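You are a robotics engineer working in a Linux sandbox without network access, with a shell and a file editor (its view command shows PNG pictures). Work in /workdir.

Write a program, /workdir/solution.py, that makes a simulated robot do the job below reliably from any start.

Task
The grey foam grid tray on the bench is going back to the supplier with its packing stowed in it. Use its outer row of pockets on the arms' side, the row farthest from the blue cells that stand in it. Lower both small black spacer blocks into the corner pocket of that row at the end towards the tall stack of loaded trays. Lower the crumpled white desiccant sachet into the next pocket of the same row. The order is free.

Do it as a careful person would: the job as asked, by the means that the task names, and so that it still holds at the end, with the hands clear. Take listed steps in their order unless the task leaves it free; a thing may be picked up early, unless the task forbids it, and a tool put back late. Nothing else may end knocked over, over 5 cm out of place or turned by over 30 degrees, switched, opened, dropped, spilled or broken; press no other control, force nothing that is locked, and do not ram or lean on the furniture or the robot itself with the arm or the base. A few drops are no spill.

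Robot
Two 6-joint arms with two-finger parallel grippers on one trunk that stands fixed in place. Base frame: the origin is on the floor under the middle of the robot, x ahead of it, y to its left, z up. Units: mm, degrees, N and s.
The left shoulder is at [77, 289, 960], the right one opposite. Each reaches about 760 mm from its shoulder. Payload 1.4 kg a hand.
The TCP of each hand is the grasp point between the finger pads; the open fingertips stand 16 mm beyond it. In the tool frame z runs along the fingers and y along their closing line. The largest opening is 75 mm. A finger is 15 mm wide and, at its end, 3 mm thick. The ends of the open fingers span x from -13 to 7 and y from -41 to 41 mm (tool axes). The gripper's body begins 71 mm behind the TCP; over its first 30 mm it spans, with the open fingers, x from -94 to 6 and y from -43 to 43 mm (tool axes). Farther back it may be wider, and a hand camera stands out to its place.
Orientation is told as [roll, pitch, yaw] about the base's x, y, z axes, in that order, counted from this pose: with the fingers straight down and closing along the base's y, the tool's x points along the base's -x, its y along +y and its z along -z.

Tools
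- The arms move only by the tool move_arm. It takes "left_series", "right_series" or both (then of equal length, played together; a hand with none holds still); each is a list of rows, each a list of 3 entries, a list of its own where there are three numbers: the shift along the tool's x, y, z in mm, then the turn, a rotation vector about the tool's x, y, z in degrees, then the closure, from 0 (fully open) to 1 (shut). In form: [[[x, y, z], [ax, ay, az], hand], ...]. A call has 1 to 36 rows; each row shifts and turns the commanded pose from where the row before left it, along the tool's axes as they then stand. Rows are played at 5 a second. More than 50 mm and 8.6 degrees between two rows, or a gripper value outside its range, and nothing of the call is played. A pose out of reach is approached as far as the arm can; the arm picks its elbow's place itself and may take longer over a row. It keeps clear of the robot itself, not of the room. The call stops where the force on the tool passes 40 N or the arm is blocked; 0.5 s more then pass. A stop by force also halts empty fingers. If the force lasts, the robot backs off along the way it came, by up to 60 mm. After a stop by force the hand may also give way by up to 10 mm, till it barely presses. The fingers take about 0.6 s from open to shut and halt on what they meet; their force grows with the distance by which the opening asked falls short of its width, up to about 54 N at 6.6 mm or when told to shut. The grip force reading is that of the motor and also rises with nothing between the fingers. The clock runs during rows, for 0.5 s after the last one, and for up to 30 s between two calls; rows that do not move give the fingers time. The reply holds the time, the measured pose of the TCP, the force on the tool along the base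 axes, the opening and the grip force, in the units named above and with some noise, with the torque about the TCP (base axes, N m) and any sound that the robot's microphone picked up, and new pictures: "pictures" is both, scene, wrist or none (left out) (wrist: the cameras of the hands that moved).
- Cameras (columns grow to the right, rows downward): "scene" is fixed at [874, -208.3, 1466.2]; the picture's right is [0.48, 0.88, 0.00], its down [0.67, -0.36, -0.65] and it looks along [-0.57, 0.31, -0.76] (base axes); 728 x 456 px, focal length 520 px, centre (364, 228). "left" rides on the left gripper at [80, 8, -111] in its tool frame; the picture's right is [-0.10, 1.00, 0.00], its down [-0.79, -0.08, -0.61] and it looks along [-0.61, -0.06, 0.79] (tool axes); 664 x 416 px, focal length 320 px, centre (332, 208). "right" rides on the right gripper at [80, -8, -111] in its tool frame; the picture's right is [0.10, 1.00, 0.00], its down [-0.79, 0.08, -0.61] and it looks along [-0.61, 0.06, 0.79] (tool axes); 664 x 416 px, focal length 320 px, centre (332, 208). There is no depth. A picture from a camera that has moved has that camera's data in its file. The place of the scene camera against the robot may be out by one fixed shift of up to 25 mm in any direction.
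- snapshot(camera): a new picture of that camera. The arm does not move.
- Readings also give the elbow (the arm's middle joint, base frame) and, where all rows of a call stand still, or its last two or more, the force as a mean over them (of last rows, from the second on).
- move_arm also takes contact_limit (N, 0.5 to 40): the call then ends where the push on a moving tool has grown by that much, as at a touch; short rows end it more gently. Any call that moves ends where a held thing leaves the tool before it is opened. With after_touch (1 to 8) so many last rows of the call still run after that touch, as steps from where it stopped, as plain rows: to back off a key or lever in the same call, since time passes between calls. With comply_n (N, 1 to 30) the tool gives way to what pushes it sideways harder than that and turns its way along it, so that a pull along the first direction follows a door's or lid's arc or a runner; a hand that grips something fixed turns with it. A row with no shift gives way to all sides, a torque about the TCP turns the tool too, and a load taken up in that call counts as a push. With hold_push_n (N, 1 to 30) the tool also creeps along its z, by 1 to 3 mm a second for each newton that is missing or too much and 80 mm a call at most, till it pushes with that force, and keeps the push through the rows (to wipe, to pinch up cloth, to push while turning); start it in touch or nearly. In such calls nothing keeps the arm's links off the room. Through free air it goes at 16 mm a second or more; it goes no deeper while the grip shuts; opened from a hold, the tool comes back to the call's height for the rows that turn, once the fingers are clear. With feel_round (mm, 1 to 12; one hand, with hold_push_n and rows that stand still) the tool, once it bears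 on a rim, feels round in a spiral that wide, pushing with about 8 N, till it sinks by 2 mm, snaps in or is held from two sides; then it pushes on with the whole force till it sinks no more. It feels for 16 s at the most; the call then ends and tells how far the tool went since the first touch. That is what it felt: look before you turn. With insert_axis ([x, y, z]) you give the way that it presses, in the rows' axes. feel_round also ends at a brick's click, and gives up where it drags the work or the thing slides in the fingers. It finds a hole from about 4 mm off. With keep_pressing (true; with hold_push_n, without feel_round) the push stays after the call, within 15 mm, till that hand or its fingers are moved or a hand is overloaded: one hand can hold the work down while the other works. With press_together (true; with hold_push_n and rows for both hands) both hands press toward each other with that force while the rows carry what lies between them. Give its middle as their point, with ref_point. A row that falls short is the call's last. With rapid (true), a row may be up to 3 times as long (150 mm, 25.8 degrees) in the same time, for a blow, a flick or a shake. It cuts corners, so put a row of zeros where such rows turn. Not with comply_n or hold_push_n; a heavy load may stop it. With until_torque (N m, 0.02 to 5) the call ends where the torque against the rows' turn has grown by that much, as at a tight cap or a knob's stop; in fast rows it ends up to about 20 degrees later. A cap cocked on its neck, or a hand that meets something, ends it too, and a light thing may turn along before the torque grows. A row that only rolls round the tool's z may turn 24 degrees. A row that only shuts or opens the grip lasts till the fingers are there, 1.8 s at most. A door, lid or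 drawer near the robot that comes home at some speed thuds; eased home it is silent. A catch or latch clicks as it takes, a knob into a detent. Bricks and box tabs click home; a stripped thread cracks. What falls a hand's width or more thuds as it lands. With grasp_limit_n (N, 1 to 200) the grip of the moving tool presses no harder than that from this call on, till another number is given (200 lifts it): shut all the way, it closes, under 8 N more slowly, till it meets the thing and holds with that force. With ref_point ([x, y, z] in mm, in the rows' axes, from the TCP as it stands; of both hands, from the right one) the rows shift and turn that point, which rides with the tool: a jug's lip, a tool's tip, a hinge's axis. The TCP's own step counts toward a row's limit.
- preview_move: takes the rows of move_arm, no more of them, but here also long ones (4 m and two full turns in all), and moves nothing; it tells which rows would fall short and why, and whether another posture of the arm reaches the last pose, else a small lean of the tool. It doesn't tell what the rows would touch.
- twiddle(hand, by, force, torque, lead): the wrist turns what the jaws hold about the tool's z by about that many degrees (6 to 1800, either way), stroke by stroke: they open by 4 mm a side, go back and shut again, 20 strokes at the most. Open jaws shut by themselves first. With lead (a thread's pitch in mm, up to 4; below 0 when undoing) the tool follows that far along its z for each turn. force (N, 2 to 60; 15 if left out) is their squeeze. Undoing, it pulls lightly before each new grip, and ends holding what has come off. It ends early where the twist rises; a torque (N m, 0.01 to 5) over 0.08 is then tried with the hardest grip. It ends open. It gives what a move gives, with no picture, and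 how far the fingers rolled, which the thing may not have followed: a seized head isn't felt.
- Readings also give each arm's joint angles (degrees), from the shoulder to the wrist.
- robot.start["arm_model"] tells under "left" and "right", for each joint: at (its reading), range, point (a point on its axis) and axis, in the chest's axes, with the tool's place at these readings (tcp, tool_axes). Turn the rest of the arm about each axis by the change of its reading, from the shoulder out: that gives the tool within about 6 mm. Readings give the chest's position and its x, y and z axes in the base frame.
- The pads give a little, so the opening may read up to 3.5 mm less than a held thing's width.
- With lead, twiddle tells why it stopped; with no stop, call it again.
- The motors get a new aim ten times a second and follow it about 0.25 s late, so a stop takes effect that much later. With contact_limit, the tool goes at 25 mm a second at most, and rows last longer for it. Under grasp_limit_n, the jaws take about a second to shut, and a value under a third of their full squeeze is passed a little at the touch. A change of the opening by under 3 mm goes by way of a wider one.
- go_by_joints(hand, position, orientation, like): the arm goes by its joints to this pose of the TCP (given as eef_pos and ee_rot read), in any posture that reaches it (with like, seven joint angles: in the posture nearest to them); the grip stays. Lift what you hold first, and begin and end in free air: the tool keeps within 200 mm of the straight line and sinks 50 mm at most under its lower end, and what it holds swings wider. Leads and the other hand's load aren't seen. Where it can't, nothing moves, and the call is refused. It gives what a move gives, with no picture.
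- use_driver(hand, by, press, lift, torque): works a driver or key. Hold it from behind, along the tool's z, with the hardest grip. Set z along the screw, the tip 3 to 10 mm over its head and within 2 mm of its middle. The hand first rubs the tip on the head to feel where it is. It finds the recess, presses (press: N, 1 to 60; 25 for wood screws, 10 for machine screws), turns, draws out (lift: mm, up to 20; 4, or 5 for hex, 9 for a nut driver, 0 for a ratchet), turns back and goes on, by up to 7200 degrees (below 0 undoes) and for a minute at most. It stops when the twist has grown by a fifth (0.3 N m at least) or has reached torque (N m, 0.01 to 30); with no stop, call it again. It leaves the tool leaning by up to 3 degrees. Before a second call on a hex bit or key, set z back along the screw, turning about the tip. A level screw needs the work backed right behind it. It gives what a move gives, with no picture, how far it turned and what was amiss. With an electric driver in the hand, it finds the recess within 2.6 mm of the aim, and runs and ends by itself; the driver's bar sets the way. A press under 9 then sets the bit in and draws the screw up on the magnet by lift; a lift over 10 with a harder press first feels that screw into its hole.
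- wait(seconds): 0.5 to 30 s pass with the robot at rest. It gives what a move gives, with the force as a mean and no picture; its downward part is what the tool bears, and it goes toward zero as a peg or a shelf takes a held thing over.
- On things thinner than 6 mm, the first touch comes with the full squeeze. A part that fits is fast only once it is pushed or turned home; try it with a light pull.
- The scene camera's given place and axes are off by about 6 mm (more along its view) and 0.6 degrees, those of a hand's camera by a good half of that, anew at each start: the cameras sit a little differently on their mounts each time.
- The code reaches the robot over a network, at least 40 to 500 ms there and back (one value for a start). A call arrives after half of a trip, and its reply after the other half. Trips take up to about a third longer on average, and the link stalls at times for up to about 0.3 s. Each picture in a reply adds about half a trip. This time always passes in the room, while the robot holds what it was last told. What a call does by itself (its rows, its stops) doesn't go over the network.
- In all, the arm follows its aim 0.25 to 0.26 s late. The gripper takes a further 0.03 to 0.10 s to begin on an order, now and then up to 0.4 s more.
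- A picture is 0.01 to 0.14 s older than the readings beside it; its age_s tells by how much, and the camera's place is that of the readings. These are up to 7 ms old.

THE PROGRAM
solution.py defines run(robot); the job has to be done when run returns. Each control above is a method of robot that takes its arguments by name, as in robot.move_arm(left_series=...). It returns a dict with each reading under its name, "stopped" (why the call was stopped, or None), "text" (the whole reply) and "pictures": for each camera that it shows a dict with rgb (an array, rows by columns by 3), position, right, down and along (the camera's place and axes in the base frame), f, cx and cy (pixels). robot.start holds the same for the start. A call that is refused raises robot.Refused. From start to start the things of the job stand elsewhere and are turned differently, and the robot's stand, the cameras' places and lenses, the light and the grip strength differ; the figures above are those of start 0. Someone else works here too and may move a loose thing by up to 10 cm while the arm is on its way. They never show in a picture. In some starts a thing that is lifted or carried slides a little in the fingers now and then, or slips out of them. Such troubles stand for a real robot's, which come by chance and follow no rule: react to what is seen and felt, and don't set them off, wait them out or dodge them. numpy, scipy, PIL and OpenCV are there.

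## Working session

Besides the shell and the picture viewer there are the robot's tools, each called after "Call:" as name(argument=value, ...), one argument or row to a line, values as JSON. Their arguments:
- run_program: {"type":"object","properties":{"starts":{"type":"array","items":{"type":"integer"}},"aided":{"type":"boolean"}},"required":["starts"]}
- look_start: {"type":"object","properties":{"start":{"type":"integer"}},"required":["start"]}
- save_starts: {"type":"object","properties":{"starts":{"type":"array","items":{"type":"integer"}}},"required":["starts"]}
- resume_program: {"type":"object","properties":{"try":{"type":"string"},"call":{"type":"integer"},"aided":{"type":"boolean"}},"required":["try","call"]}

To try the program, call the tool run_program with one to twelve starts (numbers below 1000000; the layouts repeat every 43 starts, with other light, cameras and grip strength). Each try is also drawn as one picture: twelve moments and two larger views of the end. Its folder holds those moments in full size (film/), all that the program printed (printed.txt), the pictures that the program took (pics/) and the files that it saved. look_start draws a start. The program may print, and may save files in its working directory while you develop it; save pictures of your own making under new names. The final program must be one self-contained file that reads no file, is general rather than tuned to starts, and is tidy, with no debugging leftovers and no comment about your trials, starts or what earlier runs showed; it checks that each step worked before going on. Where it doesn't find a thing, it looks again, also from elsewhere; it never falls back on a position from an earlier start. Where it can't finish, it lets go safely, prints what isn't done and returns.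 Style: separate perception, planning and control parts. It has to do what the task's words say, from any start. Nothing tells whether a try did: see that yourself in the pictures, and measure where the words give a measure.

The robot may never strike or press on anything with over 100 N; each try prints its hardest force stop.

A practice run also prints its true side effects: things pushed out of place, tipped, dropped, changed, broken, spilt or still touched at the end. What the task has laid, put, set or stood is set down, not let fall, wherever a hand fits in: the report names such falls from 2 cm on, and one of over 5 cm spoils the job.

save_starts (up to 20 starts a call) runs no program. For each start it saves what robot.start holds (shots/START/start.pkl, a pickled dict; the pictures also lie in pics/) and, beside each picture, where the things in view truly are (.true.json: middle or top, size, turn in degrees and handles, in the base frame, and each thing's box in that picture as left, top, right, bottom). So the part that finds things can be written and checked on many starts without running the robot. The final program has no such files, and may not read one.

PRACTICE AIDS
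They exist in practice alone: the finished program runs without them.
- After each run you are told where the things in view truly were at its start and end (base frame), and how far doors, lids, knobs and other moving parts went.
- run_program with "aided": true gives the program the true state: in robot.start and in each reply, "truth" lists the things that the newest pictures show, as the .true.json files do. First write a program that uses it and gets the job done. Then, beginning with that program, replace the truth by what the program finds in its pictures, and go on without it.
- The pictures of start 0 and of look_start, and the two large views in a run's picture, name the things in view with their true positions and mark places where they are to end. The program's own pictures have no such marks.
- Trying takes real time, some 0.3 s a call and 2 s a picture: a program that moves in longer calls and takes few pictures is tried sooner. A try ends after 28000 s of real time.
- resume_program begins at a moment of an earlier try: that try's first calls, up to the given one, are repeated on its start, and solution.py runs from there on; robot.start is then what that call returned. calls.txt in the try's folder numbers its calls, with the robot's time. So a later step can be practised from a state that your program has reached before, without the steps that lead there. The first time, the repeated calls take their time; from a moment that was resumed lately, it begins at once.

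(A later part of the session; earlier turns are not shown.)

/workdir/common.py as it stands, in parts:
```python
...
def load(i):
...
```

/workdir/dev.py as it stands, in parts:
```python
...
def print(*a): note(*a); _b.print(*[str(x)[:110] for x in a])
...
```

```bash
cd /workdir; cat parts/g_control.py parts/h_job.py
```

```text
# ======================================================================
# Control
# ======================================================================

class Setback(Exception):
    """A step did not work out; the job looks again and plans anew."""


class Arm:
    """One arm with its gripper and camera.  Goals are true tool poses in the tray frame."""

    FRICTION = np.array([0.15, 0.7, 0.3, 0.25, 0.25, 0.2])      # the least by which a joint trails
    LOWEST = np.maximum(Kinematics.LOW + 0.5, [-180, -180, 13, -180, -180, -180])
    MOST_LAG = 36.0

    def __init__(self, robot, side):
        self.robot, self.side = robot, side
        self.kinematics = Kinematics(side)
        self.locator = None
        self.reply = robot.start
        self.command = self.reading
        self.heading = np.zeros(6)          # the way each joint last moved
        self.closure = 0.0
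        view = View(robot.start["pictures"][side])
        self.stated_mount = self.reading.inverse() @ view.stated
        self.mount = calibrate_mount(view, self.stated_mount)

    @property
    def reading(self):
        return tool_reading(self.reply, self.side)

    @property
    def pose(self):
        return self.locator.locate(self.side, self.reading)

    @property
    def opening(self):
        return float(self.reply[self.side + "_opening"])

    def angles(self, reading):
        return self.kinematics.joints(reading)[0]

    def play(self, poses, **options):
        """Send commanded poses as rows; a call that ends early is a setback."""
        for first in range(0, len(poses), 36):
            rows, last = [], self.command
            for pose in poses[first:first + 36]:
                step, last = last.inverse() @ pose, pose
                rows.append([step.p.tolist(), rotation_vector(step.R).tolist(), self.closure])
            try:
                self.reply = self.robot.move_arm(**{self.side + "_series": rows}, **options)
            except self.robot.Refused as refusal:
                raise Setback(f"a move was refused: {refusal}") from refusal
            self.command = last
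            trouble = self.reply["stopped"] or next((key for key in self.reply if "out of reach" in key), None)
            if trouble:
                self.command = self.reading
                raise Setback(trouble)

    def move_joints(self, first, last, stride, arch=0.0):
        """Command a way between joint angles in rows of at most `stride`, gently at both ends."""
        first, last = (np.clip(angles, self.LOWEST, Kinematics.HIGH - 0.5) for angles in (first, last))
        fine = self.kinematics.chain(arched(first, last, arch, np.linspace(0, 1, 101)))[0]
        steps = fine[:-1].change_to(fine[1:])
        effort = np.maximum(np.linalg.norm(steps[:, :3], axis=1) / stride, np.linalg.norm(steps[:, 3:], axis=1) / 4.5)
        covered = np.concatenate([[0.0], np.cumsum(effort + 1e-9)])
        paces = np.cumsum([0.0, 0.5] + [1.0] * int(covered[-1]) + [0.5])
        part = np.interp(paces * covered[-1] / paces[-1], covered, np.linspace(0, 1, 101))
        path = self.kinematics.chain(arched(first, last, arch, part))[0]
        self.play([path[k] for k in range(len(part))])

    def travel(self, reading, arch=0.0, stride=35.0):
        """A long move through free air, to a pose as it will be read."""
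        first, last = self.angles(self.command), self.angles(reading)
        self.heading = np.sign(last - arched(first, last, arch, np.array([0.9]))[0])
        self.move_joints(first, last + self.FRICTION * self.heading, stride, arch)

    def step(self, goal, stride):
        """A short move that allows for the joints' lag, which flips where a joint reverses."""
        if np.linalg.norm(self.command.p - self.reading.p) > self.MOST_LAG:
            self.play([self.command.nudged(self.command.change_to(self.reading) * k / 4) for k in (1, 2, 3)])
            raise Setback("the hand is held up")
        wanted = self.angles(self.locator.aim(self.side, goal)) - self.angles(self.reading)
        heading = np.where(np.abs(wanted) > self.FRICTION, np.sign(wanted), self.heading)
        first = self.angles(self.command) + self.FRICTION * (heading - self.heading)
        self.heading = heading
        self.move_joints(first, first + wanted, stride)

    def slide(self, goal, corrections=1, careful=False):
        """Go straight to a pose in stages, then correct what is left.

        The joints are soft, so a `careful` slide feels an obstacle as a stage that falls
        short, while the force is still small.
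        """
        stage, stride = (19.0, 6.0) if careful else (35.0, 12.0)
        start = self.pose
        change = start.change_to(goal)
        stages = int(np.ceil(np.linalg.norm(change[:3]) / stage))
        for k in range(stages):
            waypoint = start.nudged(change * (k + 1) / stages)
            self.step(waypoint, stride)
            if careful and (waypoint.p - self.pose.p) @ unit(change[:3]) > (11.0 if k else 16.0):
                raise Setback("the hand has met something")
        for _ in range(corrections):
            if np.abs(self.pose.change_to(goal)).max() > 1.2:
                self.step(goal, stride)

    def open_to(self, opening):
        self.closure = float(np.clip(1.0 - opening / FULL_OPENING, 0.0, 1.0))
        self.play([self.command] * 3)

    def shut(self, force):
        self.closure = 1.0
        self.play([self.command] * 6, grasp_limit_n=force)

    def holds(self, thing):
        least, most = np.multiply(thing.kind.widths, 2 * thing.half[1])
        return self.closure == 1.0 and least < self.opening < most

    def picture(self):
        """A new view with the hand masked, and the reading that goes with it."""
        view = View(self.robot.snapshot(camera=self.side)["pictures"][self.side])
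        blind_to_hand(view, self.mount, self.opening)
        return view, view.stated @ self.stated_mount.inverse()

    def look(self, covering=(), load=None):
        """A new view, placed against the tray; that also tells where the hand truly is."""
        view, reading = self.picture()
        view.pose = self.locator.locate(self.side, reading) @ self.mount
        hand = view.blind.copy()
        for thing in covering:
            view.paint(view.blind, thing.corners(), grow=3)
        if load is not None:
            view.paint(view.blind, load.corners(), pose=self.mount, grow=10)
        self.locator.fix(self.side, reading, view, self.mount)
        view.blind = hand
        return view


# ======================================================================
# The job
# ======================================================================

class Job:
    """Looks, plans and moves until everything is seen in its pocket."""

    ATTEMPTS = 16
    WORST_PLAN = 150.0
    REGION = (np.array([-190.0, -380.0]), np.array([330.0, 270.0]))
    SURVEY = (((-50, -190, -98), 450), None, ((80, -70, 0), 400), ((-20, 60, -27), 400), ((130, -190, -98), 380),
              ((-90, -170, -98), 300), ((150, 60, -27), 380), ((-20, 200, -27), 380), ((-30, -290, -98), 380))

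    def __init__(self, robot):
        self.robot = robot
        self.arms = {side: Arm(robot, side) for side in SIDE_SIGN}
        self.planners = {}
        self.scene_pose = None
        self.things = []
        self.lost_at = None         # where a thing last went missing
        self.busy = None            # the arm that is not parked
        self.way_out = None         # a free pose to which that arm can slide back

    # ---- arms

    @staticmethod
    def parking(side):
        return Pose([280.0, 350.0 * SIDE_SIGN[side], 1030.0], attitude(0.0, 10.0) @ FINGERS_DOWN)

    def travel(self, arm, goal, load=None):
        if self.busy not in (None, arm):
            self.park()
        self.busy = arm
        arch = self.planners[arm.side].arch(arm.pose, goal, arm.opening, self.things, load)
        arm.travel(arm.locator.aim(arm.side, goal), arch, 35.0 if load is None else 20.0)

    def park(self):
        arm = self.busy
        if arm is not None:
            self.travel(arm, arm.locator.locate(arm.side, self.parking(arm.side)))
            self.busy = None

    def withdraw(self):
        """Take the hand back into free air."""
        if self.way_out is not None:
            self.busy.slide(self.way_out)
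            self.way_out = None

    # ---- looking

    def scene_view(self, frame):
        """A view by the fixed camera with the arms masked; `frame` is the base's pose."""
        view = View(self.robot.snapshot(camera="scene")["pictures"]["scene"], self.scene_pose)
        blind_to_arms(view, {side: arm.reading for side, arm in self.arms.items()}, frame)
        return view

    def find_the_tray(self):
        """Find the tray with all cameras, from more places while it stays in doubt."""
        scene_turns = [(0, 0, z) for z in (-4, -2, 0, 2, 4)]
        spins = (-4.5, -1.5, 1.5, 4.5)
        hand_turns = [(x, y, z) for x in spins for y in (-3, 0, 3) for z in spins]
        sightings = []

        def sight(arm, view, reading):
            if lock_on_grid(view, hand_turns):
                sightings.append((arm, view, reading))

        for side, arm in self.arms.items():
            view = View(self.robot.start["pictures"][side])
            blind_to_hand(view, arm.mount, FULL_OPENING)
            sight(arm, view, arm.reading)
        for side, arm in self.arms.items():
            arm.travel(self.parking(side))
        scene = self.scene_view(Pose())
        along = scene.stated.R[:, 2]
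        focus = scene.stated.p + along * (RIM_ABOVE_FLOOR - scene.stated.p[2]) / along[2]
        fixed = [(scene, focus)] * lock_on_grid(scene, scene_turns)
        arm = self.arms["right"]
        for x, y in ((300, -60), (300, 60), (380, -120), (260, 0)):
            arm.travel(Pose([x, y, 1010.0], attitude(0.0, 10.0) @ FINGERS_DOWN))
            sight(arm, *arm.picture())
            voters = [(view, reading.p) for _, view, reading in sightings] + fixed
            tray = find_tray([view for view, _ in voters], [anchor for _, anchor in voters])
            if tray is not None:
                break
        else:
            raise Setback("the tray's corner was not found")
        self.busy = arm
        self.scene_pose = scene.pose if fixed else tray.inverse() @ scene.stated
        locator = Locator(tray, {side: tool_reading(self.robot.start, side) for side in SIDE_SIGN})
        for arm, view, reading in sightings:
            locator.fix(arm.side, reading, view, arm.mount, view.pose)
        for side, arm in self.arms.items():
            arm.locator, self.planners[side] = locator, Planner(side, locator)

    def others(self, thing):
        return [other for other in self.things if other is not thing]

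    def missing(self, kind):
        return kind.count - sum(thing.kind is kind for thing in self.things)

    def forget(self, thing):
        self.things.remove(thing)
        self.lost_at = thing.pose.p

    def overview(self):
        """A view by the fixed camera, with the arms out of the way."""
        self.park()
        return self.scene_view(self.arms["right"].locator.tray_pose().inverse())

    def look_at(self, point, distance):
        """A view of a point by the hand that has the easier way to it."""
        options = [(*self.planners[side].viewpoint(np.array(point, float), distance, self.things, arm.mount), arm)
                   for side, arm in self.arms.items()]
        _, goal, arm = min(options, key=lambda option: option[0] + 4.0 * (option[2] is not self.busy))
        arm.closure = 0.0
        self.travel(arm, goal)
        return arm.look(self.things)

    def confirm(self, thing, view):
        """Update a thing from a view of it; false if the view does not show it."""
        found = refind(view, thing, self.others(thing))
        if found is not None:
            thing.pose, thing.half, thing.quality = found.pose, found.half, found.quality
        return found is not None

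    def inspect(self, thing, distance=270.0):
        return self.confirm(thing, self.look_at(thing.pose.p, distance))

    def search(self, view):
        """Take up the missing things that a view shows; doubtful ones need a close look too."""
        found = []
        for kind in KINDS:
            if self.missing(kind):
                new = find_things(view, kind, *self.REGION, self.things + found, self.missing(kind))
                found += [thing for thing in new if thing.quality > LIKELY]
        self.things += found
        for thing in found:
            if thing.quality < SURE and not self.inspect(thing):
                self.things.remove(thing)

    def survey(self):
        """Look from one place after another until all things are known."""
        places = self.SURVEY if self.lost_at is None else (((*self.lost_at[:2], -50), 380), *self.SURVEY)
        self.lost_at = None
        for place in places:
            if any(self.missing(kind) for kind in KINDS):
                self.search(self.overview() if place is None else self.look_at(*place))

    def review(self):
        """Look over the stowed things with the hands clear; true if they are all still there."""
        view = self.overview()
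        gone = [thing for thing in self.things
                if thing.stowed() and not (self.confirm(thing, view) or self.inspect(thing) or self.inspect(thing, 400.0))]
        for thing in gone:
            self.forget(thing)
        return not gone

    # ---- handling

    def approach(self, transfer):
        """Bring the open fingers round a thing, checking on the way that it is where the plan has it."""
        arm, planner = self.arms[transfer.side], self.planners[transfer.side]
        thing = min(self.things, key=lambda known: np.linalg.norm(known.pose.p - transfer.thing.pose.p))
        thing.pose, others = transfer.thing.pose, self.others(thing)
        arm.closure = 0.0
        self.travel(arm, transfer.pick.hover)
        if not self.confirm(thing, arm.look(self.things)):
            self.forget(thing)
        if thing not in self.things or not thing.near(transfer.thing, 20.0):
            raise Setback(f"the {thing.kind.name} is not where it was")
        transfer = planner.transfer(thing, transfer.target, others, transfer.variables)
        pick = transfer.pick
        arm.closure = 1.0 - pick.opening / FULL_OPENING
        arm.slide(pick.hover)
        self.way_out = pick.hover
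        back = unit(pick.hover.p - pick.grasp.p)
        arm.slide(pick.grasp.shifted(45.0 * back), careful=True)
        seen = refind_close(arm.look(self.things), thing, others)
        if seen is None:
            self.forget(thing)
            raise Setback(f"the {thing.kind.name} is not ahead of the fingers")
        shift = seen.pose.p - thing.pose.p
        pick.grasp, pick.lifted = pick.grasp.shifted(shift), pick.lifted.shifted(shift)
        arm.slide(pick.grasp.shifted(30.0 * back), careful=True)
        arm.slide(pick.grasp, corrections=2, careful=True)
        if np.linalg.norm(arm.pose.p - pick.grasp.p) > 6:
            raise Setback(f"the fingers did not get round the {thing.kind.name}")
        return transfer

    def grasp(self, transfer):
        arm, thing = self.arms[transfer.side], transfer.thing
        self.forget(thing)
        arm.shut(thing.kind.force)
        if not arm.holds(thing):
            arm.open_to(transfer.pick.opening)
            raise Setback(f"the grip on the {thing.kind.name} was not sound")
        self.way_out = transfer.pick.lifted

    def deliver(self, transfer):
        """Lift the held thing, carry it over its pocket and lower it to the floor; returns its pose."""
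        arm, planner, thing = self.arms[transfer.side], self.planners[transfer.side], transfer.thing
        load = thing.at(transfer.pick.held)
        self.withdraw()
        place = planner.setting_down(transfer, load.pose, self.things)
        self.travel(arm, place.above.shifted(6.0 * UP), load)
        for most_height in (13.0, 13.0, 32.0):
            if not arm.holds(thing):
                raise Setback(f"the {thing.kind.name} is no longer held")
            load = refind_in_hand(arm.look(self.things, load), load, arm.mount)
            place = planner.setting_down(transfer, load.pose, self.things)
            arm.slide(place.above, corrections=0)
            self.way_out = place.above
            try:
                arm.slide(place.release, careful=True)
            except Setback as setback:
                print("Setting down was interrupted:", setback)
            if arm.holds(thing) and arm.pose.p[2] - place.release.p[2] < most_height:
                return arm.pose @ load.pose
            self.withdraw()
        raise Setback(f"the {thing.kind.name} does not go into its pocket")

    def put_back(self, transfer):
        """Set a thing that could not be stowed down where it was taken from."""
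        arm, pick = self.arms[transfer.side], transfer.pick
        self.withdraw()
        self.travel(arm, pick.lifted, transfer.thing.at(pick.held))
        try:
            arm.slide(pick.grasp, careful=True)
        finally:
            arm.open_to(pick.opening)
            self.way_out = pick.hover

    def stow(self, transfer):
        transfer = self.approach(transfer)
        arm, thing = self.arms[transfer.side], transfer.thing
        self.grasp(transfer)
        try:
            rest = self.deliver(transfer)
        except Setback:
            if arm.holds(thing):
                self.put_back(transfer)
            self.lost_at = arm.pose.p
            raise
        arm.open_to(2 * thing.half[1] + RELEASE_GAP)
        yaw = np.degrees(np.arctan2(rest.R[1, 0], rest.R[0, 0]))
        placed = thing.at(Pose([*rest.p[:2], thing.half[2] - POCKET_DEPTH], attitude(yaw)))
        self.things.append(placed)
        self.withdraw()
        if not (self.inspect(placed) or self.confirm(placed, self.overview()) or self.inspect(placed, 400.0)):
            self.forget(placed)
            raise Setback(f"the {thing.kind.name} is not seen in its pocket")

    def work(self):
        self.find_the_tray()
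        failures = []
        for _ in range(self.ATTEMPTS):
            transfer = None
            try:
                self.withdraw()
                self.survey()
                stubborn = failures[-1] if failures[-2:] == 2 * failures[-1:] != [] else None
                transfer = next_transfer(self.planners, self.things, self.WORST_PLAN, stubborn)
                if transfer is not None:
                    self.stow(transfer)
                    failures.clear()
                elif self.review():
                    break
            except Setback as setback:
                print("Setback:", setback)
                failures.append(transfer and transfer.thing.kind)
        self.withdraw()
        self.park()

    def report(self):
        stowed = [thing.kind for thing in self.things if thing.stowed()]
        undone = [f"{kind.count - stowed.count(kind)} of {kind.count} {kind.name}"
                  for kind in KINDS if stowed.count(kind) < kind.count]
        print("Not stowed: " + ", ".join(undone) if undone else "All stowed.")


def run(robot):
    job = Job(robot)
    try:
        job.work()
    except Setback as setback:
        print("Giving up:", setback)
    job.report()
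```

```bash
cd /workdir; cat dev.py; cat lv.py; cat common.py; cat t_plan2.py; ls runs | tail -30; cat tab.py
```

```text
# ---------------- development hooks ----------------
import pickle as _pickle, time as _time, traceback as _tb, builtins as _b
np.set_printoptions(suppress=True, linewidth=200, precision=1)
LOG = dict(moves=[], looks=[], fits=[])
_lines = []
def note(*a): _lines.append(' '.join(str(x) for x in a))
def print(*a): note(*a); _b.print(*[str(x)[:110] for x in a])
def _wrap(cls, name, after):
    old = getattr(cls, name) if isinstance(cls, type) else globals()[name]
    def new(*a, **k):
        t = _time.process_time(); r = old(*a, **k); after(r, a, k, _time.process_time() - t); return r
    setattr(cls, name, new) if isinstance(cls, type) else globals().__setitem__(name, new)
def _yaw(p): return np.degrees(np.arctan2(p.R[1, 0], p.R[0, 0]))
def _th(t): return t and '%s %s yaw %.0f up %.1f half %s q %.2f' % (t.kind.name[:6], t.pose.p, _yaw(t.pose), t.pose.R[2, 2], t.half[1:], t.quality)
_play = Arm.play
def play(s, poses, **o):
    before = (s.angles(s.command), s.angles(s.reading))
    try: _play(s, poses, **o)
    except Setback as e:
        note('      STOP', e, 'F', s.reply[s.side + '_ft_force'], 'op', s.opening, 'at', s.pose.p if s.locator else ''); raise
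    finally:
        LOG['moves'].append(dict(side=s.side, before=before, path=[s.angles(p) for p in poses], read=s.angles(s.reading), F=s.reply[s.side + '_ft_force'], op=s.opening, t=s.reply['time'], o=o))
        snd = [(k, v) for k, v in s.reply.items() if 'sound' in k or 'heard' in k]
        if snd: note('      SOUND', snd)
Arm.play = play
_wrap(Arm, 'slide', lambda r, a, k, t: note('   slide', a[0].side[0], 'to', a[1].p, 'miss', a[1].change_to(a[0].pose), 'lag', a[0].reading.p - a[0].command.p, 'F', np.array(a[0].reply[a[0].side + '_ft_force']), 'op', a[0].opening, 't', a[0].reply['time']))
_wrap(Arm, 'travel', lambda r, a, k, t: note('   travel', a[0].side[0], 'to', a[0].pose.p if a[0].locator else '', 'arch', a[2:3], 'miss', a[1].change_to(a[0].reading)[:3], 'op', a[0].opening, 't', a[0].reply['time']))
_wrap(Arm, 'step', lambda r, a, k, t: LOG['moves'][-1].update(miss=a[1].change_to(a[0].pose), goal=a[1].p))
_wrap(Arm, 'shut', lambda r, a, k, t: note('   shut', a[0].opening, a[0].reply[a[0].side + '_gripper_force']))
_wrap(Arm, 'open_to', lambda r, a, k, t: note('   open', a[1], a[0].opening))
_fix = Locator.fix
def fix(s, side, read, view, mount, guess=None):
    b = s.locate(side, read); ok = _fix(s, side, read, view, mount, guess)
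    note('   fix', side[0], ok, b.change_to(s.locate(side, read))); return ok
Locator.fix = fix
_view = View.__init__
def vinit(s, picture, pose=None):
    _view(s, picture, pose); s.picture = picture
View.__init__ = vinit
def _keep(v, **d):
    v.index = len(LOG['looks'])
    LOG['looks'].append(dict(pic=v.picture, pose=(v.pose.p, v.pose.R), fits=[], **d))
    note('   look', v.index, d['side'])
_wrap(Arm, 'look', lambda v, a, k, t: _keep(v, side=a[0].side, mount=(a[0].mount.p, a[0].mount.R), opening=a[0].opening, t=a[0].reply['time']))
_wrap(Job, 'overview', lambda v, a, k, t: _keep(v, side='scene', blind=v.blind > 0))
def _fit(v, ts, tag):
    if hasattr(v, 'index'): LOG['looks'][v.index]['fits'] += [(tag, t.kind.name, t.pose.p, t.pose.R, t.half, t.quality) for t in ts]
def _refound(tag):
    def after(r, a, k, t):
        note('  ', tag, _th(r) if r else 'NONE ' + _th(a[1]), 'moved', r and r.pose.p - a[1].pose.p); _fit(a[0], [r or a[1].at(a[1].pose)], tag)
        LOG['fits'].append((tag, getattr(a[0], 'index', None), bool(r), [(t.kind.name, t.pose.p, t.pose.R, t.half) for t in [a[1], *a[2]]]))
    return after
_wrap(None, 'refind', _refound('refind'))
_wrap(None, 'refind_close', _refound('close'))
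def _inhand(r, a, k, t):
    note('   in hand', a[1].pose.change_to(r.pose), 'q %.2f' % r.quality); _fit(a[0], [r.at(a[0].pose @ a[2].inverse() @ r.pose, r.quality)], 'hand')
_wrap(None, 'refind_in_hand', _inhand)
def _found(r, a, k, t):
    if a[3][0] - a[2][0] > 100: note('   found', [_th(x) for x in r], '%.1fs' % t); _fit(a[0], r, 'found')
_wrap(None, 'find_things', _found)
_wrap(None, 'next_transfer', lambda r, a, k, t: note('PLAN', r and (r.side, _th(r.thing), round(r.cost, 1)), r.variables.round() if r else '', '%.1fs' % t))
_wrap(None, 'find_tray', lambda r, a, k, t: note('TRAY', len(a[0]), r and r.p))
_wrap(Planner, 'setting_down', lambda r, a, k, t: note('   place', r.rest.p, rotation_vector(r.rest.R)))
_run = run
def run(robot):
    try: _run(robot)
    except Exception: _b.print(_tb.format_exc())
    print('cpu %.0f' % _time.process_time(), 'looks', len(LOG['looks']))
    _pickle.dump(LOG, open('log.pkl', 'wb')); open('log.txt', 'w').write('\n'.join(_lines) + '\n')
from lib import *
import pickle,sys
def getview(l):
    v=View(l['pic'],Pose(*l['pose']))
    if l['side']=='scene': v.blind=l['blind'].astype(np.float32)
    else: blind_to_hand(v,Pose(*l['mount']),l['opening'])
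    return v
def draw(l,n):
    v=getview(l); im=np.clip(255*(v.rgb[...,::-1]/255)**0.75,0,255).astype(np.uint8).copy()
    for e,h in zip(TRAY_EDGES.middle,TRAY_EDGES.half):
        p=v.project(e)
        if v.sees(p[None])[0] and e[0]<330 and e[1]<300: cv2.circle(im,tuple(np.round(p-.5).astype(int)),1,(0,255,0),-1)
    for k,(tag,name,p,R,half,q) in enumerate(l['fits']):
        c=v.project(Pose(p,R).apply(box_corners(half)))
        if (c>-9e3).all():
            for a in range(8):
                for b in (1,2,4):
                    if a&b==0: cv2.line(im,tuple(np.round((c[a]-.5)*8).astype(int)),tuple(np.round((c[a|b]-.5)*8).astype(int)),(0,0,255) if q<.6 else (0,255,255),1,cv2.LINE_AA,3)
        cv2.putText(im,'%s %.2f'%(tag,q),(500,395-18*k),0,.55,(0,255,255),1)
    cv2.putText(im,'%s %s'%(n,l['side']),(5,405),0,.7,(0,255,255),2)
    return im if im.shape[1]==664 else cv2.resize(im,(664,416),interpolation=cv2.INTER_AREA)
if __name__=='__main__':
    ims=[]
    for a in sys.argv[1:]:
        if not a.isdigit(): L=pickle.load(open(f'runs/{a}/log.pkl','rb'))['looks']; name=a; continue
        ims.append(draw(L[int(a)],name[-7:]+':'+a))
    while len(ims)%3: ims.append(ims[0]*0)
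    cv2.imwrite('v/a.png',np.vstack([np.hstack(ims[i:i+3]) for i in range(0,len(ims),3)]))
import json,pickle,glob,numpy as np,cv2
def load(i):
    s=pickle.load(open(f'/workdir/shots/{i}/start.pkl','rb'))
    th={}
    for c in ['scene','left','right']:
        for t in json.load(open(f'/workdir/shots/{i}/pics/000_{c}.true.json'))['things']:
            th[(t['name'],tuple(t.get('centre',t.get('top'))))]=t
    T=list(th.values())
    s['pocket']=np.array([t['top'] for t in T if 'eighth' in t['name']][0])
    s['blocks']=[t for t in T if 'block' in t['name']]
    s['sachet']=[t for t in T if 'sachet' in t['name']][0]
    return s
def proj(p,P):
    d=np.asarray(P,float)-p['position']
    z=d@p['along']
    return np.stack([p['cx']+p['f']*(d@p['right'])/z,p['cy']+p['f']*(d@p['down'])/z],-1)
def rect(p,z,x0,x1,y0,y1,res=1.0):
    X,Y=np.meshgrid(np.arange(x0,x1,res),np.arange(y0,y1,res),indexing='ij')
    uv=proj(p,np.stack([X,Y,np.full_like(X,z)],-1)).astype(np.float32)
    return cv2.remap(p['rgb'],uv[...,0],uv[...,1],cv2.INTER_CUBIC)
from lib import *
from common import load
import sys,time
np.set_printoptions(suppress=True,linewidth=200,precision=0)
class L:
    def __init__(s,p): s.p=p
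    def tray_pose(s): return Pose([*s.p[:2],798])
FAR=Target('far',(24,-6),(48,6),-54.,38); NEAR=Target('near',(-52,-6),(-30,6),-54.)
SP=Target('s',(-28,118),(28,131),-54.)
for i in range(int(sys.argv[1]),43,2):
    s=load(i);P=np.r_[s['pocket'][:2],798]
    B=[Thing(Pose(np.array(b['centre'])-P+[0,0,.5],attitude(b['yaw']+90)),BLOCK_HALF) for b in sorted(s['blocks'],key=lambda b:b['centre'][0])]
    S=Thing(Pose([159,-66.5,28.5]),SACHET_HALF); S2=Thing(Pose([-10,124.6,-6.5]),SACHET_HALF)
    PL={h:Planner(h,L(P)) for h in SIDE_SIGN}
    sa=min((PL[h].transfer(SACHET,S,SP,B,60)[0],h[0]) for h in PL)
    def best(k,tg):
        R=[]
        for h in PL:
            for f in (0,180):
                th=Thing(B[k].pose@Pose(R=attitude(f)),BLOCK_HALF)
                oth=[S2]+([B[1-k]] if tg is FAR else [Thing(Pose([38,0,-40.5]),BLOCK_HALF)])
                c,pk,x=PL[h].transfer(BLOCK,th,tg,oth,60); R.append((round(c),h[0],x))
        return min(R,key=lambda r:r[0])
    F=[best(k,FAR) for k in (0,1)]; k=int(F[1][0]<F[0][0]); N=best(1-k,NEAR)
    print('%2d'%i,P[:2],'sachet %.0f %s'%sa,'far',[f[:2] for f in F],'near',N[:2],F[k][2] if F[k][0]>10 else '',N[2] if N[0]>10 else '',flush=True)
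002_start1
005_start0
006_start0
006_start2
006_start20
006_start6
007_start18
008_start18
009_start0
009_start6
010_start0
010_start1
010_start13
010_start6
011_start13
011_start2
011_start3
011_start4
011_start5
011_start7
012_start0
013_start7
import json,pickle,sys,glob,numpy as np
for i in sorted(int(p.split('/')[1]) for p in glob.glob('shots/*')):
    s=pickle.load(open(f'shots/{i}/start.pkl','rb'))
    th={}
    for c in ['scene','left','right']:
        for t in json.load(open(f'shots/{i}/pics/000_{c}.true.json'))['things']:
            th[(t['name'],tuple(t.get('centre',t.get('top'))))]=t
    print(i,'L',s['left_eef_pos'],'R',s['right_eef_pos'],'cam',s['pictures']['scene']['position'],s['pictures']['scene']['f'],s['pictures']['right']['f'], 'chest',s['chest position'])
    for k,t in sorted(th.items()):
        print('    ',k,t['size'],t['yaw'],t.get('tilt'),t.get('foot_top_z'))
```

View /workdir/start0/pics/000_scene.png

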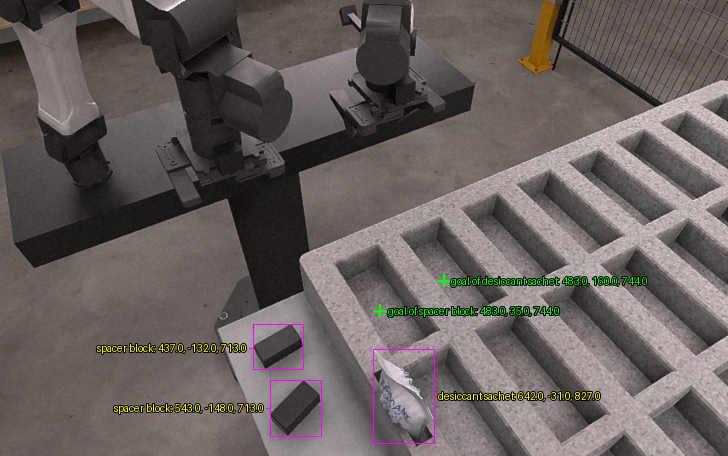

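```bash
cd /workdir; cat > t_lay.py <<'E'
from common import *
np.set_printoptions(suppress=True,linewidth=200,precision=0)
for i in range(43):
    s=load(i);P=np.r_[s['pocket'][:2],798]
    print('%2d'%i,P[:2],[(np.round(np.array(b['centre'])-P)[:2].astype(int).tolist(),round((b['yaw']+180)%180-90)) for b in sorted(s['blocks'],key=lambda b:b['centre'][0])], np.array(s['sachet']['centre'])-P, s['sachet']['yaw'])
E
python t_lay.py; cat runs/011_start13/log.txt | cut -c1-220 | head -120
```

```text
 0 [483.  35.] [([-46, -167], -84), ([60, -183], -70)] [159. -66.  29.] -90.0
 1 [604. -37.] [([21, -133], 17), ([113, -146], -36)] [159. -66.  29.] -90.0
 2 [516.  13.] [([7, -121], -5), ([112, -136], -11)] [159. -66.  29.] -90.0
 3 [578.  13.] [([-126, -143], -35), ([23, -141], -40)] [159. -66.  29.] -90.0
 4 [433. 114.] [([-91, -251], -32), ([68, -178], -42)] [159. -66.  29.] -90.0
 5 [592.  13.] [([-36, -145], 39), ([57, -153], 0)] [159. -66.  29.] -90.0
 6 [533. 174.] [([-98, -284], 22), ([61, -228], -62)] [159. -67.  29.] -90.0
 7 [508.  13.] [([-154, -154], 9), ([64, -145], 21)] [159. -66.  29.] -90.0
 8 [483. 217.] [([-74, -223], -9), ([123, -205], 8)] [159. -66.  29.] -90.0
 9 [584.  13.] [([-104, -146], -36), ([-24, -140], 75)] [159. -66.  29.] -90.0
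10 [483.  64.] [([-46, -141], -44), ([63, -187], 78)] [159. -66.  29.] -90.0
11 [606.  63.] [([-168, -136], 21), ([41, -143], -7)] [159. -66.  29.] -90.0
12 [483. 159.] [([-76, -226], 65), ([61, -188], -83)] [159. -67.  29.] -90.0
13 [618.  13.] [([-103, -146], -43), ([87, -141], -29)] [159. -66.  29.] -90.0
14 [483. 136.] [([0, -227], -4), ([19, -130], 19)] [159. -67.  29.] -90.0
15 [483. 135.] [([-66, -211], 32), ([107, -138], 6)] [159. -66.  29.] -90.0
16 [533.  76.] [([-12, -195], 31), ([102, -179], -71)] [159. -67.  29.] -90.0
17 [433. 121.] [([-61, -252], -26), ([41, -276], -29)] [159. -66.  29.] -90.0
18 [483. 123.] [([-60, -205], -74), ([16, -207], 82)] [159. -67.  29.] -90.0
19 [483. 162.] [([-40, -294], -85), ([101, -231], -42)] [159. -66.  29.] -90.0
20 [564. -37.] [([-39, -131], 11), ([126, -132], -27)] [159. -66.  29.] -90.0
21 [433. 125.] [([-100, -228], -16), ([-22, -228], 78)] [159. -67.  29.] -90.0
22 [532.  13.] [([-61, -136], 89), ([34, -140], -45)] [159. -66.  29.] -90.0
23 [533. 100.] [([-82, -291], 4), ([21, -190], 22)] [159. -66.  29.] -90.0
24 [453.  63.] [([-37, -146], -73), ([105, -143], 6)] [159. -66.  29.] -90.0
25 [433. 239.] [([-65, -296], 34), ([30, -280], 36)] [159. -66.  29.] -90.0
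26 [592. -37.] [([-145, -141], 58), ([-19, -144], -29)] [159. -66.  29.] -90.0
27 [604. -37.] [([-45, -131], 9), ([71, -135], -2)] [159. -66.  29.] -90.0
28 [531.  63.] [([-52, -130], -12), ([57, -153], 0)] [159. -66.  29.] -90.0
29 [433. 108.] [([-100, -144], 36), ([56, -205], -1)] [159. -66.  29.] -90.0
30 [550.  13.] [([-140, -125], 9), ([28, -144], -36)] [159. -66.  29.] -90.0
31 [533. 144.] [([-117, -245], -89), ([69, -253], -13)] [159. -66.  29.] -90.0
32 [483.  37.] [([-5, -212], -31), ([141, -156], 75)] [159. -66.  29.] -90.0
33 [533.  51.] [([-100, -186], -10), ([-6, -142], -65)] [159. -66.  29.] -90.0
34 [553.  13.] [([-86, -147], -32), ([46, -140], -23)] [159. -66.  29.] -90.0
35 [433. 101.] [([-32, -185], 68), ([163, -161], 1)] [159. -67.  29.] -90.0
36 [483. 140.] [([37, -253], -69), ([120, -227], -82)] [159. -67.  29.] -90.0
37 [433. 104.] [([-29, -146], -41), ([76, -147], -69)] [159. -66.  29.] -90.0
38 [533. 140.] [([-79, -263], -80), ([90, -172], 49)] [159. -67.  29.] -90.0
39 [533. 146.] [([-118, -150], 88), ([107, -215], -17)] [159. -66.  29.] -90.0
40 [533. 144.] [([-42, -139], 66), ([86, -169], 67)] [159. -66.  29.] -90.0
41 [483. 174.] [([-79, -131], 23), ([-43, -240], -79)] [159. -66.  29.] -90.0
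42 [483. 105.] [([-29, -218], 69), ([129, -171], -32)] [159. -66.  29.] -90.0
   travel r to  arch () miss [ 0.3 -0.7  1.3] op 74.9 t 2.9
   travel l to  arch () miss [ 0.6 -1.   0.8] op 74.9 t 5.6
   travel r to  arch () miss [ 0.   0.8 -1.3] op 74.9 t 9.4
TRAY 3 [622.1   9.5 798. ]
   fix l True [ 2.2 -2.7 -3.   1.2 -1.3 -0.9]
   fix r True [ 1.5  3.3 -5.4 -0.6 -2.   2.6]
   travel r to [-148.8 -195.3  163.6] arch (0,) miss [-1.6 -1.1 -0.6] op 74.9 t 13.5
   fix r True [-1.8 -2.1  1.4  0.2 -0.4  0.4]
   look 0 right
   found ['desicc [159.  -66.5  28.5] yaw 0 up 1.0 half [25.  47.5] q 1.04'] 0.1s
   found ['spacer [  84.1 -143.2  -84.4] yaw -30 up 1.0 half [17.5 13.5] q 1.00', 'spacer [-105.1 -148.1  -84.2] yaw -43 up 1.0 half [17.5 13.5] q 0.97'] 1.4s
PLAN ('right', 'desicc [159.  -66.5  28.5] yaw 0 up 1.0 half [25.  47.5] q 0.00', 33.3) [-25.  16.  74.  12. -12.  10.   4.   9.  -8.   4.   5.   1.  -1.   8.] 0.4s
   travel r to [ 46.2 -81.1  77.1] arch (0,) miss [ 0.1 -0.5 -0.2] op 74.9 t 20.6
   fix r True [ 3.4 -1.4  0.5 -0.5  0.1 -0.1]
   look 1 right
   refind desicc [159.  -66.5  28.5] yaw 0 up 1.0 half [25.  47.5] q 0.92 moved [0. 0. 0.]
   slide r to [ 46.5 -79.7  80.2] miss [-1.9  0.2 -0.5 -0.1  0.2 -0.2] lag [ -0.6  -0.6 -10.9] F [ 2.8  1.  -3.1] op 74.9 t 25.0
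   slide r to [ 92.5 -73.7  61.7] miss [-0.6 -0.3 -1.  -0.2  0.3  0.2] lag [-0.7  1.4  6.9] F [-9.4 -3.   2.1] op 74.9 t 31.0
   fix r False [0. 0. 0. 0. 0. 0.]
   look 2 right
   close desicc [159.  -66.5  28.5] yaw 0 up 1.0 half [25.  47.5] q 0.92 moved [0. 0. 0.]
   slide r to [106.4 -71.9  56.2] miss [ 0.1  0.2  0.7 -0.1  0.1 -0. ] lag [-0.4  1.7  7.8] F [-7.7 -2.4  1.4] op 74.9 t 33.8
   slide r to [134.  -68.4  45.1] miss [-0.4  0.1  0.   0.1  0.1 -0.2] lag [-0.6  2.3  8.1] F [-9.5 -3.4  1.3] op 74.9 t 37.6
   shut 22.1 14.3
   slide r to [125.7 -60.3  92.6] miss [ 0.4 -1.4  2.1 -0.5  0.1 -0.2] lag [ -1.8  -1.4 -16.8] F [-9.5 -3.9 -1.1] op 19.2 t 49.2
   place [-12.5 125.1  -5.4] [ 0.4 -1.2  0.2]
   travel r to [-39.9 124.7  90.5] arch (2,) miss [-1.4 -0.2 -8.6] op 19.2 t 53.3
   fix r True [ 1.5 -0.1 -6.3 -0.5  0.3  0.4]
   look 3 right
   in hand [0. 0. 0. 0. 0. 0.] q 0.00
   place [-12.6 125.   -5.6] [ 0.4 -1.   0.1]
   slide r to [-38.4 124.8  92.9] miss [ 0.1 -0.3 -0.1  0.2  0.1  0. ] lag [ -0.3  -1.5 -15.5] F [ 6.2  6.6 -2. ] op 19.2 t 55.9
   slide r to [-37.7 124.8  10.9] miss [ 2.2  1.1  3.   1.6 -1.  -0.3] lag [ 3.8  3.2 12.7] F [-2.4 -0.9  1.8] op 18.9 t 67.8
   open 57.0 57.0
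   slide r to [-38.4 124.8  92.9] miss [-0.5 -0.4 -0.4  0.   0.   0. ] lag [  0.1  -1.  -13.7] F [-2.9 -5.8 -1.8] op 57.0 t 75.6
   travel r to [-340.8 -362.9  227.4] arch (0,) miss [0.1 2.1 0.8] op 57.0 t 81.0
   travel l to [-82.  127.5 147. ] arch (0,) miss [-0.2 -0.9  1.7] op 74.9 t 84.5
   fix l True [ 1.1  1.7 -2.1  0.2  0.4 -0.1]
   look 4 left
   refind desicc [-10.1 126.4  -6.5] yaw -0 up 1.0 half [25.  47.5] q 0.53 moved [0. 0. 0.]
PLAN ('left', 'spacer [-105.1 -148.1  -84.2] yaw -43 up 1.0 half [17.5 13.5] q 0.00', 23.2) [-29.   8.  49.  16.   8.   6.  15.  21.  34.  -5.   7. -12. -12.  16.] 1.5s
   travel l to [-213.2 -112.2   43.6] arch (0,) miss [-2.1 -0.5 -1.4] op 74.9 t 90.1
   fix l True [-0.3  1.3 -2.7  1.1  0.   0.5]
   look 5 left
   refind spacer [-113.  -149.5  -82.9] yaw -43 up 1.0 half [17.5 13.5] q 0.97 moved [-7.9 -1.4  1.2]
   slide l to [-209.4 -101.    45. ] miss [ 1.   0.8  0.8 -0.2  0.   0.3] lag [-2.   0.1 -5.5] F [ 2.4 -5.3 -0.4] op 50.9 t 93.0
   slide l to [-162.2 -122.   -37.5] miss [ 0.8 -1.2 -0.6 -0.1 -0.1 -0.1] lag [-1.7 -0.6  3.3] F [-4.   3.5  2.3] op 50.9 t 106.1
   fix l False [0. 0. 0. 0. 0. 0.]
   look 6 left
   close spacer [-114.3 -147.8  -86.6] yaw -43 up 1.0 half [17.5 13.5] q 0.90 moved [-1.4  1.8 -3.7]
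   slide l to [-156.3 -123.5  -53.9] miss [-1.3 -1.2 -0.4 -0.4  0.2 -0.2] lag [-4.7 -2.5  5.2] F [-2.8  1.8  4. ] op 50.9 t 110.4
   slide l to [-141.8 -130.   -79.3] miss [-2.8 -2.6  8.3  0.8 -0.7  0.7] lag [-13.  -18.5  37.5] F [-19.9   6.7  17.3] op 50.6 t 117.9
Setback: the fingers did not get round the spacer block
Setback: the hand is held up
   slide l to [-209.4 -101.    45. ] miss [ 0.4 -0.2  0.  -0.1 -0.3  0.1] lag [ 1.  -0.6 -5.6] F [ 5.5 -6.3 -2.4] op 50.9 t 127.3
PLAN ('left', 'spacer [-113.  -149.5  -82.9] yaw -43 up 1.0 half [17.5 13.5] q 0.00', 16.2) [-32.   9.  44.  11.   8.   8.   7.   7.  35.  -5.   7.  -9. -13.  15.] 1.4s
   travel l to [-226.3  -95.5   38.9] arch (0,) miss [-1.5  1.4 -6.1] op 74.9 t 131.5
   fix l True [-0.   1.3  0.7  0.1 -0.1  0.1]
   look 7 left
   refind spacer [-109.3 -152.8  -82.5] yaw -46 up 1.0 half [17.5 13.5] q 0.96 moved [ 3.7 -3.3  0.5]
   slide l to [-258.4  -72.7   45. ] miss [ 1.  -0.3  0.6 -0.1 -0.2  0.1] lag [ 0.2 -0.4 -4.9] F [ 2.5 -4.1 -0.7] op 53.1 t 136.0
   slide l to [-165.9 -120.6  -45.3] miss [-0.2 -0.1  0.9  0.1  0.2  0.2] lag [-0.8 -1.2  5.7] F [-3.4  4.2  1.4] op 53.1 t 151.6
   fix l False [0. 0. 0. 0. 0. 0.]
   look 8 left
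   close spacer [-109.7 -151.2  -86.1] yaw -45 up 1.0 half [17.5 13.5] q 0.93 moved [-0.4  1.6 -3.6]
   slide l to [-156.3 -124.2  -58.8] miss [ 0.2 -0.9  0.9 -0.1  0.2 -0.2] lag [-1.6 -1.   5.4] F [-4.7  3.9  2.1] op 53.1 t 154.3
Setback: the hand has met something
   slide l to [-258.4  -72.7   45. ] miss [ 0.2 -0.3  0.3 -0.1 -0.3 -0.2] lag [ 1.9 -1.1 -3.1] F [ 3.6 -5.8 -2.3] op 53.1 t 168.4
PLAN ('left', 'spacer [-109.3 -152.8  -82.5] yaw -46 up 1.0 half [17.5 13.5] q 0.00', 18.0) [-34.   8.  51.  14.   9.   8.   7.  10.  37.  -1.   5. -14. -10.  12.] 1.4s
   travel l to [-251.9  -86.7   42. ] arch (0,) miss [-2.2  1.5 -3.1] op 74.9 t 171.5
   fix l True [-0.1 -0.5  0.2  0.1 -0.1  0. ]
   look 9 left
   refind spacer [-110.1 -153.   -82.8] yaw -46 up 1.0 half [17.5 13.5] q 0.97 moved [-0.9 -0.2 -0.3]
   slide l to [-246.5  -88.2   45. ] miss [ 0.4 -0.8  0.8 -0.  -0.1 -0. ] lag [-2.   0.1  2.4] F [-4.   5.   0.7] op 57.9 t 174.5
   slide l to [-167.4 -123.9  -42.5] miss [-0.3 -2.   1.1 -0.2 -0.1 -0.3] lag [1.  0.4 5.7] F [-1.8  2.6  1.5] op 57.9 t 189.9
   fix l False [0. 0. 0. 0. 0. 0.]
   look 10 left
   close spacer [-111.2 -154.8  -86.6] yaw -46 up 1.0 half [17.5 13.5] q 0.91 moved [-1.1 -1.8 -3.8]
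   slide l to [-158.9 -130.   -57. ] miss [-0.1 -2.5  1.4 -0.  -0.  -0.2] lag [ 1.1 -0.   5.6] F [-1.5  1.6 -0.9] op 57.9 t 194.3
   slide l to [-139.6 -138.7  -78.2] miss [  1.4 -14.3  -1.   -3.2  -0.3  -2.3] lag [ -7.7 -18.5  18.8] F [-10.3   2.2   8.5] op 57.6 t 201.7
Setback: the fingers did not get round the spacer block
      SOUND [('heard', 'thud')]
   slide l to [-246.5  -88.2   45. ] miss [ 1.  -1.1  1.1 -0.4 -0.1 -0. ] lag [ 1.6 -1.7 -4.8] F [ 4.4 -6.5 -2.3] op 57.9 t 213.8
PLAN ('left', 'spacer [-110.1 -153.   -82.8] yaw -46 up 1.0 half [17.5 13.5] q 0.00', 17.7) [-30.   8.  47.  14.   7.   7.   6.   7.  35.  -4.   8. -11. -13.  13.] 1.4s
   travel l to [-229.9  -94.2   42.9] arch (0,) miss [-0.7 -0.6 -2. ] op 74.9 t 217.5
   fix l True [-0.3 -1.1  0.2  0.  -0.  -0.1]
   look 11 left
   refind NONE spacer [-110.1 -153.   -82.8] yaw -46 up 1.0 half [17.5 13.5] q 0.97 moved None
Setback: the spacer block is not where it was
   travel l to [-343.7  342.1  233.1] arch (0,) miss [-3.6 -1.8  1.5] op 74.9 t 222.7
   travel r to [-197.7 -156.4  188.2] arch (0,) miss [-2.3 -0.  -2.1] op 74.9 t 225.8
   fix r True [-1.3 -0.1  0.1  0.1 -0.3 -0.2]
   look 12 right
   found ['spacer [217.5 -22.5  13.8] yaw -73 up 1.0 half [17.5 13.5] q 0.60'] 1.6s
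   travel r to [-147.4 -195.2  163.1] arch (0,) miss [-0.1 -1.1 -1.1] op 74.9 t 229.9
   fix r True [-0.1  1.1  0.1 -0.  -0.1  0.1]
   look 13 right
   found ['spacer [107.7 199.6  13.6] yaw 47 up 1.0 half [17.5 13.5] q 0.51'] 1.6s
   travel r to [-338.8 -365.2  228.2] arch (0,) miss [2.3 0.  1.2] op 74.9 t 235.2
   look 14 scene
   found ['spacer [ 72.2 237.1  13.7] yaw 7 up 1.0 half [17.5 13.5] q 0.58'] 2.3s
   travel r to [ -93.5 -104.7  207.9] arch (0,) miss [ 0.4 -0.  -1.9] op 74.9 t 241.6
   fix r True [-0.5  0.3  0.1 -0.  -0.1  0.1]
   look 15 right
   found ['spacer [216.8 -21.4  14.4] yaw -79 up 1.0 half [17.5 13.5] q 0.62'] 1.6s
   travel r to [   3.6 -102.5   66.4] arch (0,) miss [-43.6 -16.1 -82.2] op 74.9 t 246.4
   fix r True [ 0.2  2.1  0.5  0.  -0.1  0.1]
   look 16 right
   refind NONE spacer [216.8 -21.4  14.4] yaw -79 up 1.0 half [17.5 13.5] q 0.62 moved None
   travel r to [-339.9 -363.8  229. ] arch (0,) miss [0.9 1.1 2.3] op 74.9 t 251.5
   travel l to [-155.4   86.7  202.7] arch (0,) miss [-1.9 -2.6 -2.1] op 74.9 t 254.9
   fix l True [ 0.   0.5 -1.2 -0.2  0.2  0. ]
   look 17 left
   found ['spacer [214.2  19.7  13.9] yaw -83 up 1.0 half [17.5 13.5] q 0.59'] 1.5s
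   travel l to [-341.   342.1  234. ] arch (0,) miss [-1.4 -2.3  3.1] op 74.9 t 260.4
   travel r to [ -37.7 -192.2  142.9] arch (0,) miss [3.  2.3 3.4] op 74.9 t 264.0
   fix r True [ 0.8 -1.6  0.1  0.2 -0.1 -0.2]
   look 18 right
   found ['spacer [322.1 187.7  13.9] yaw 28 up 1.0 half [17.5 13.5] q 0.52'] 1.6s
   travel r to [-122.  -170.1   72.4] arch (0,) miss [-0.3  0.7 -3.2] op 74.9 t 268.6
```

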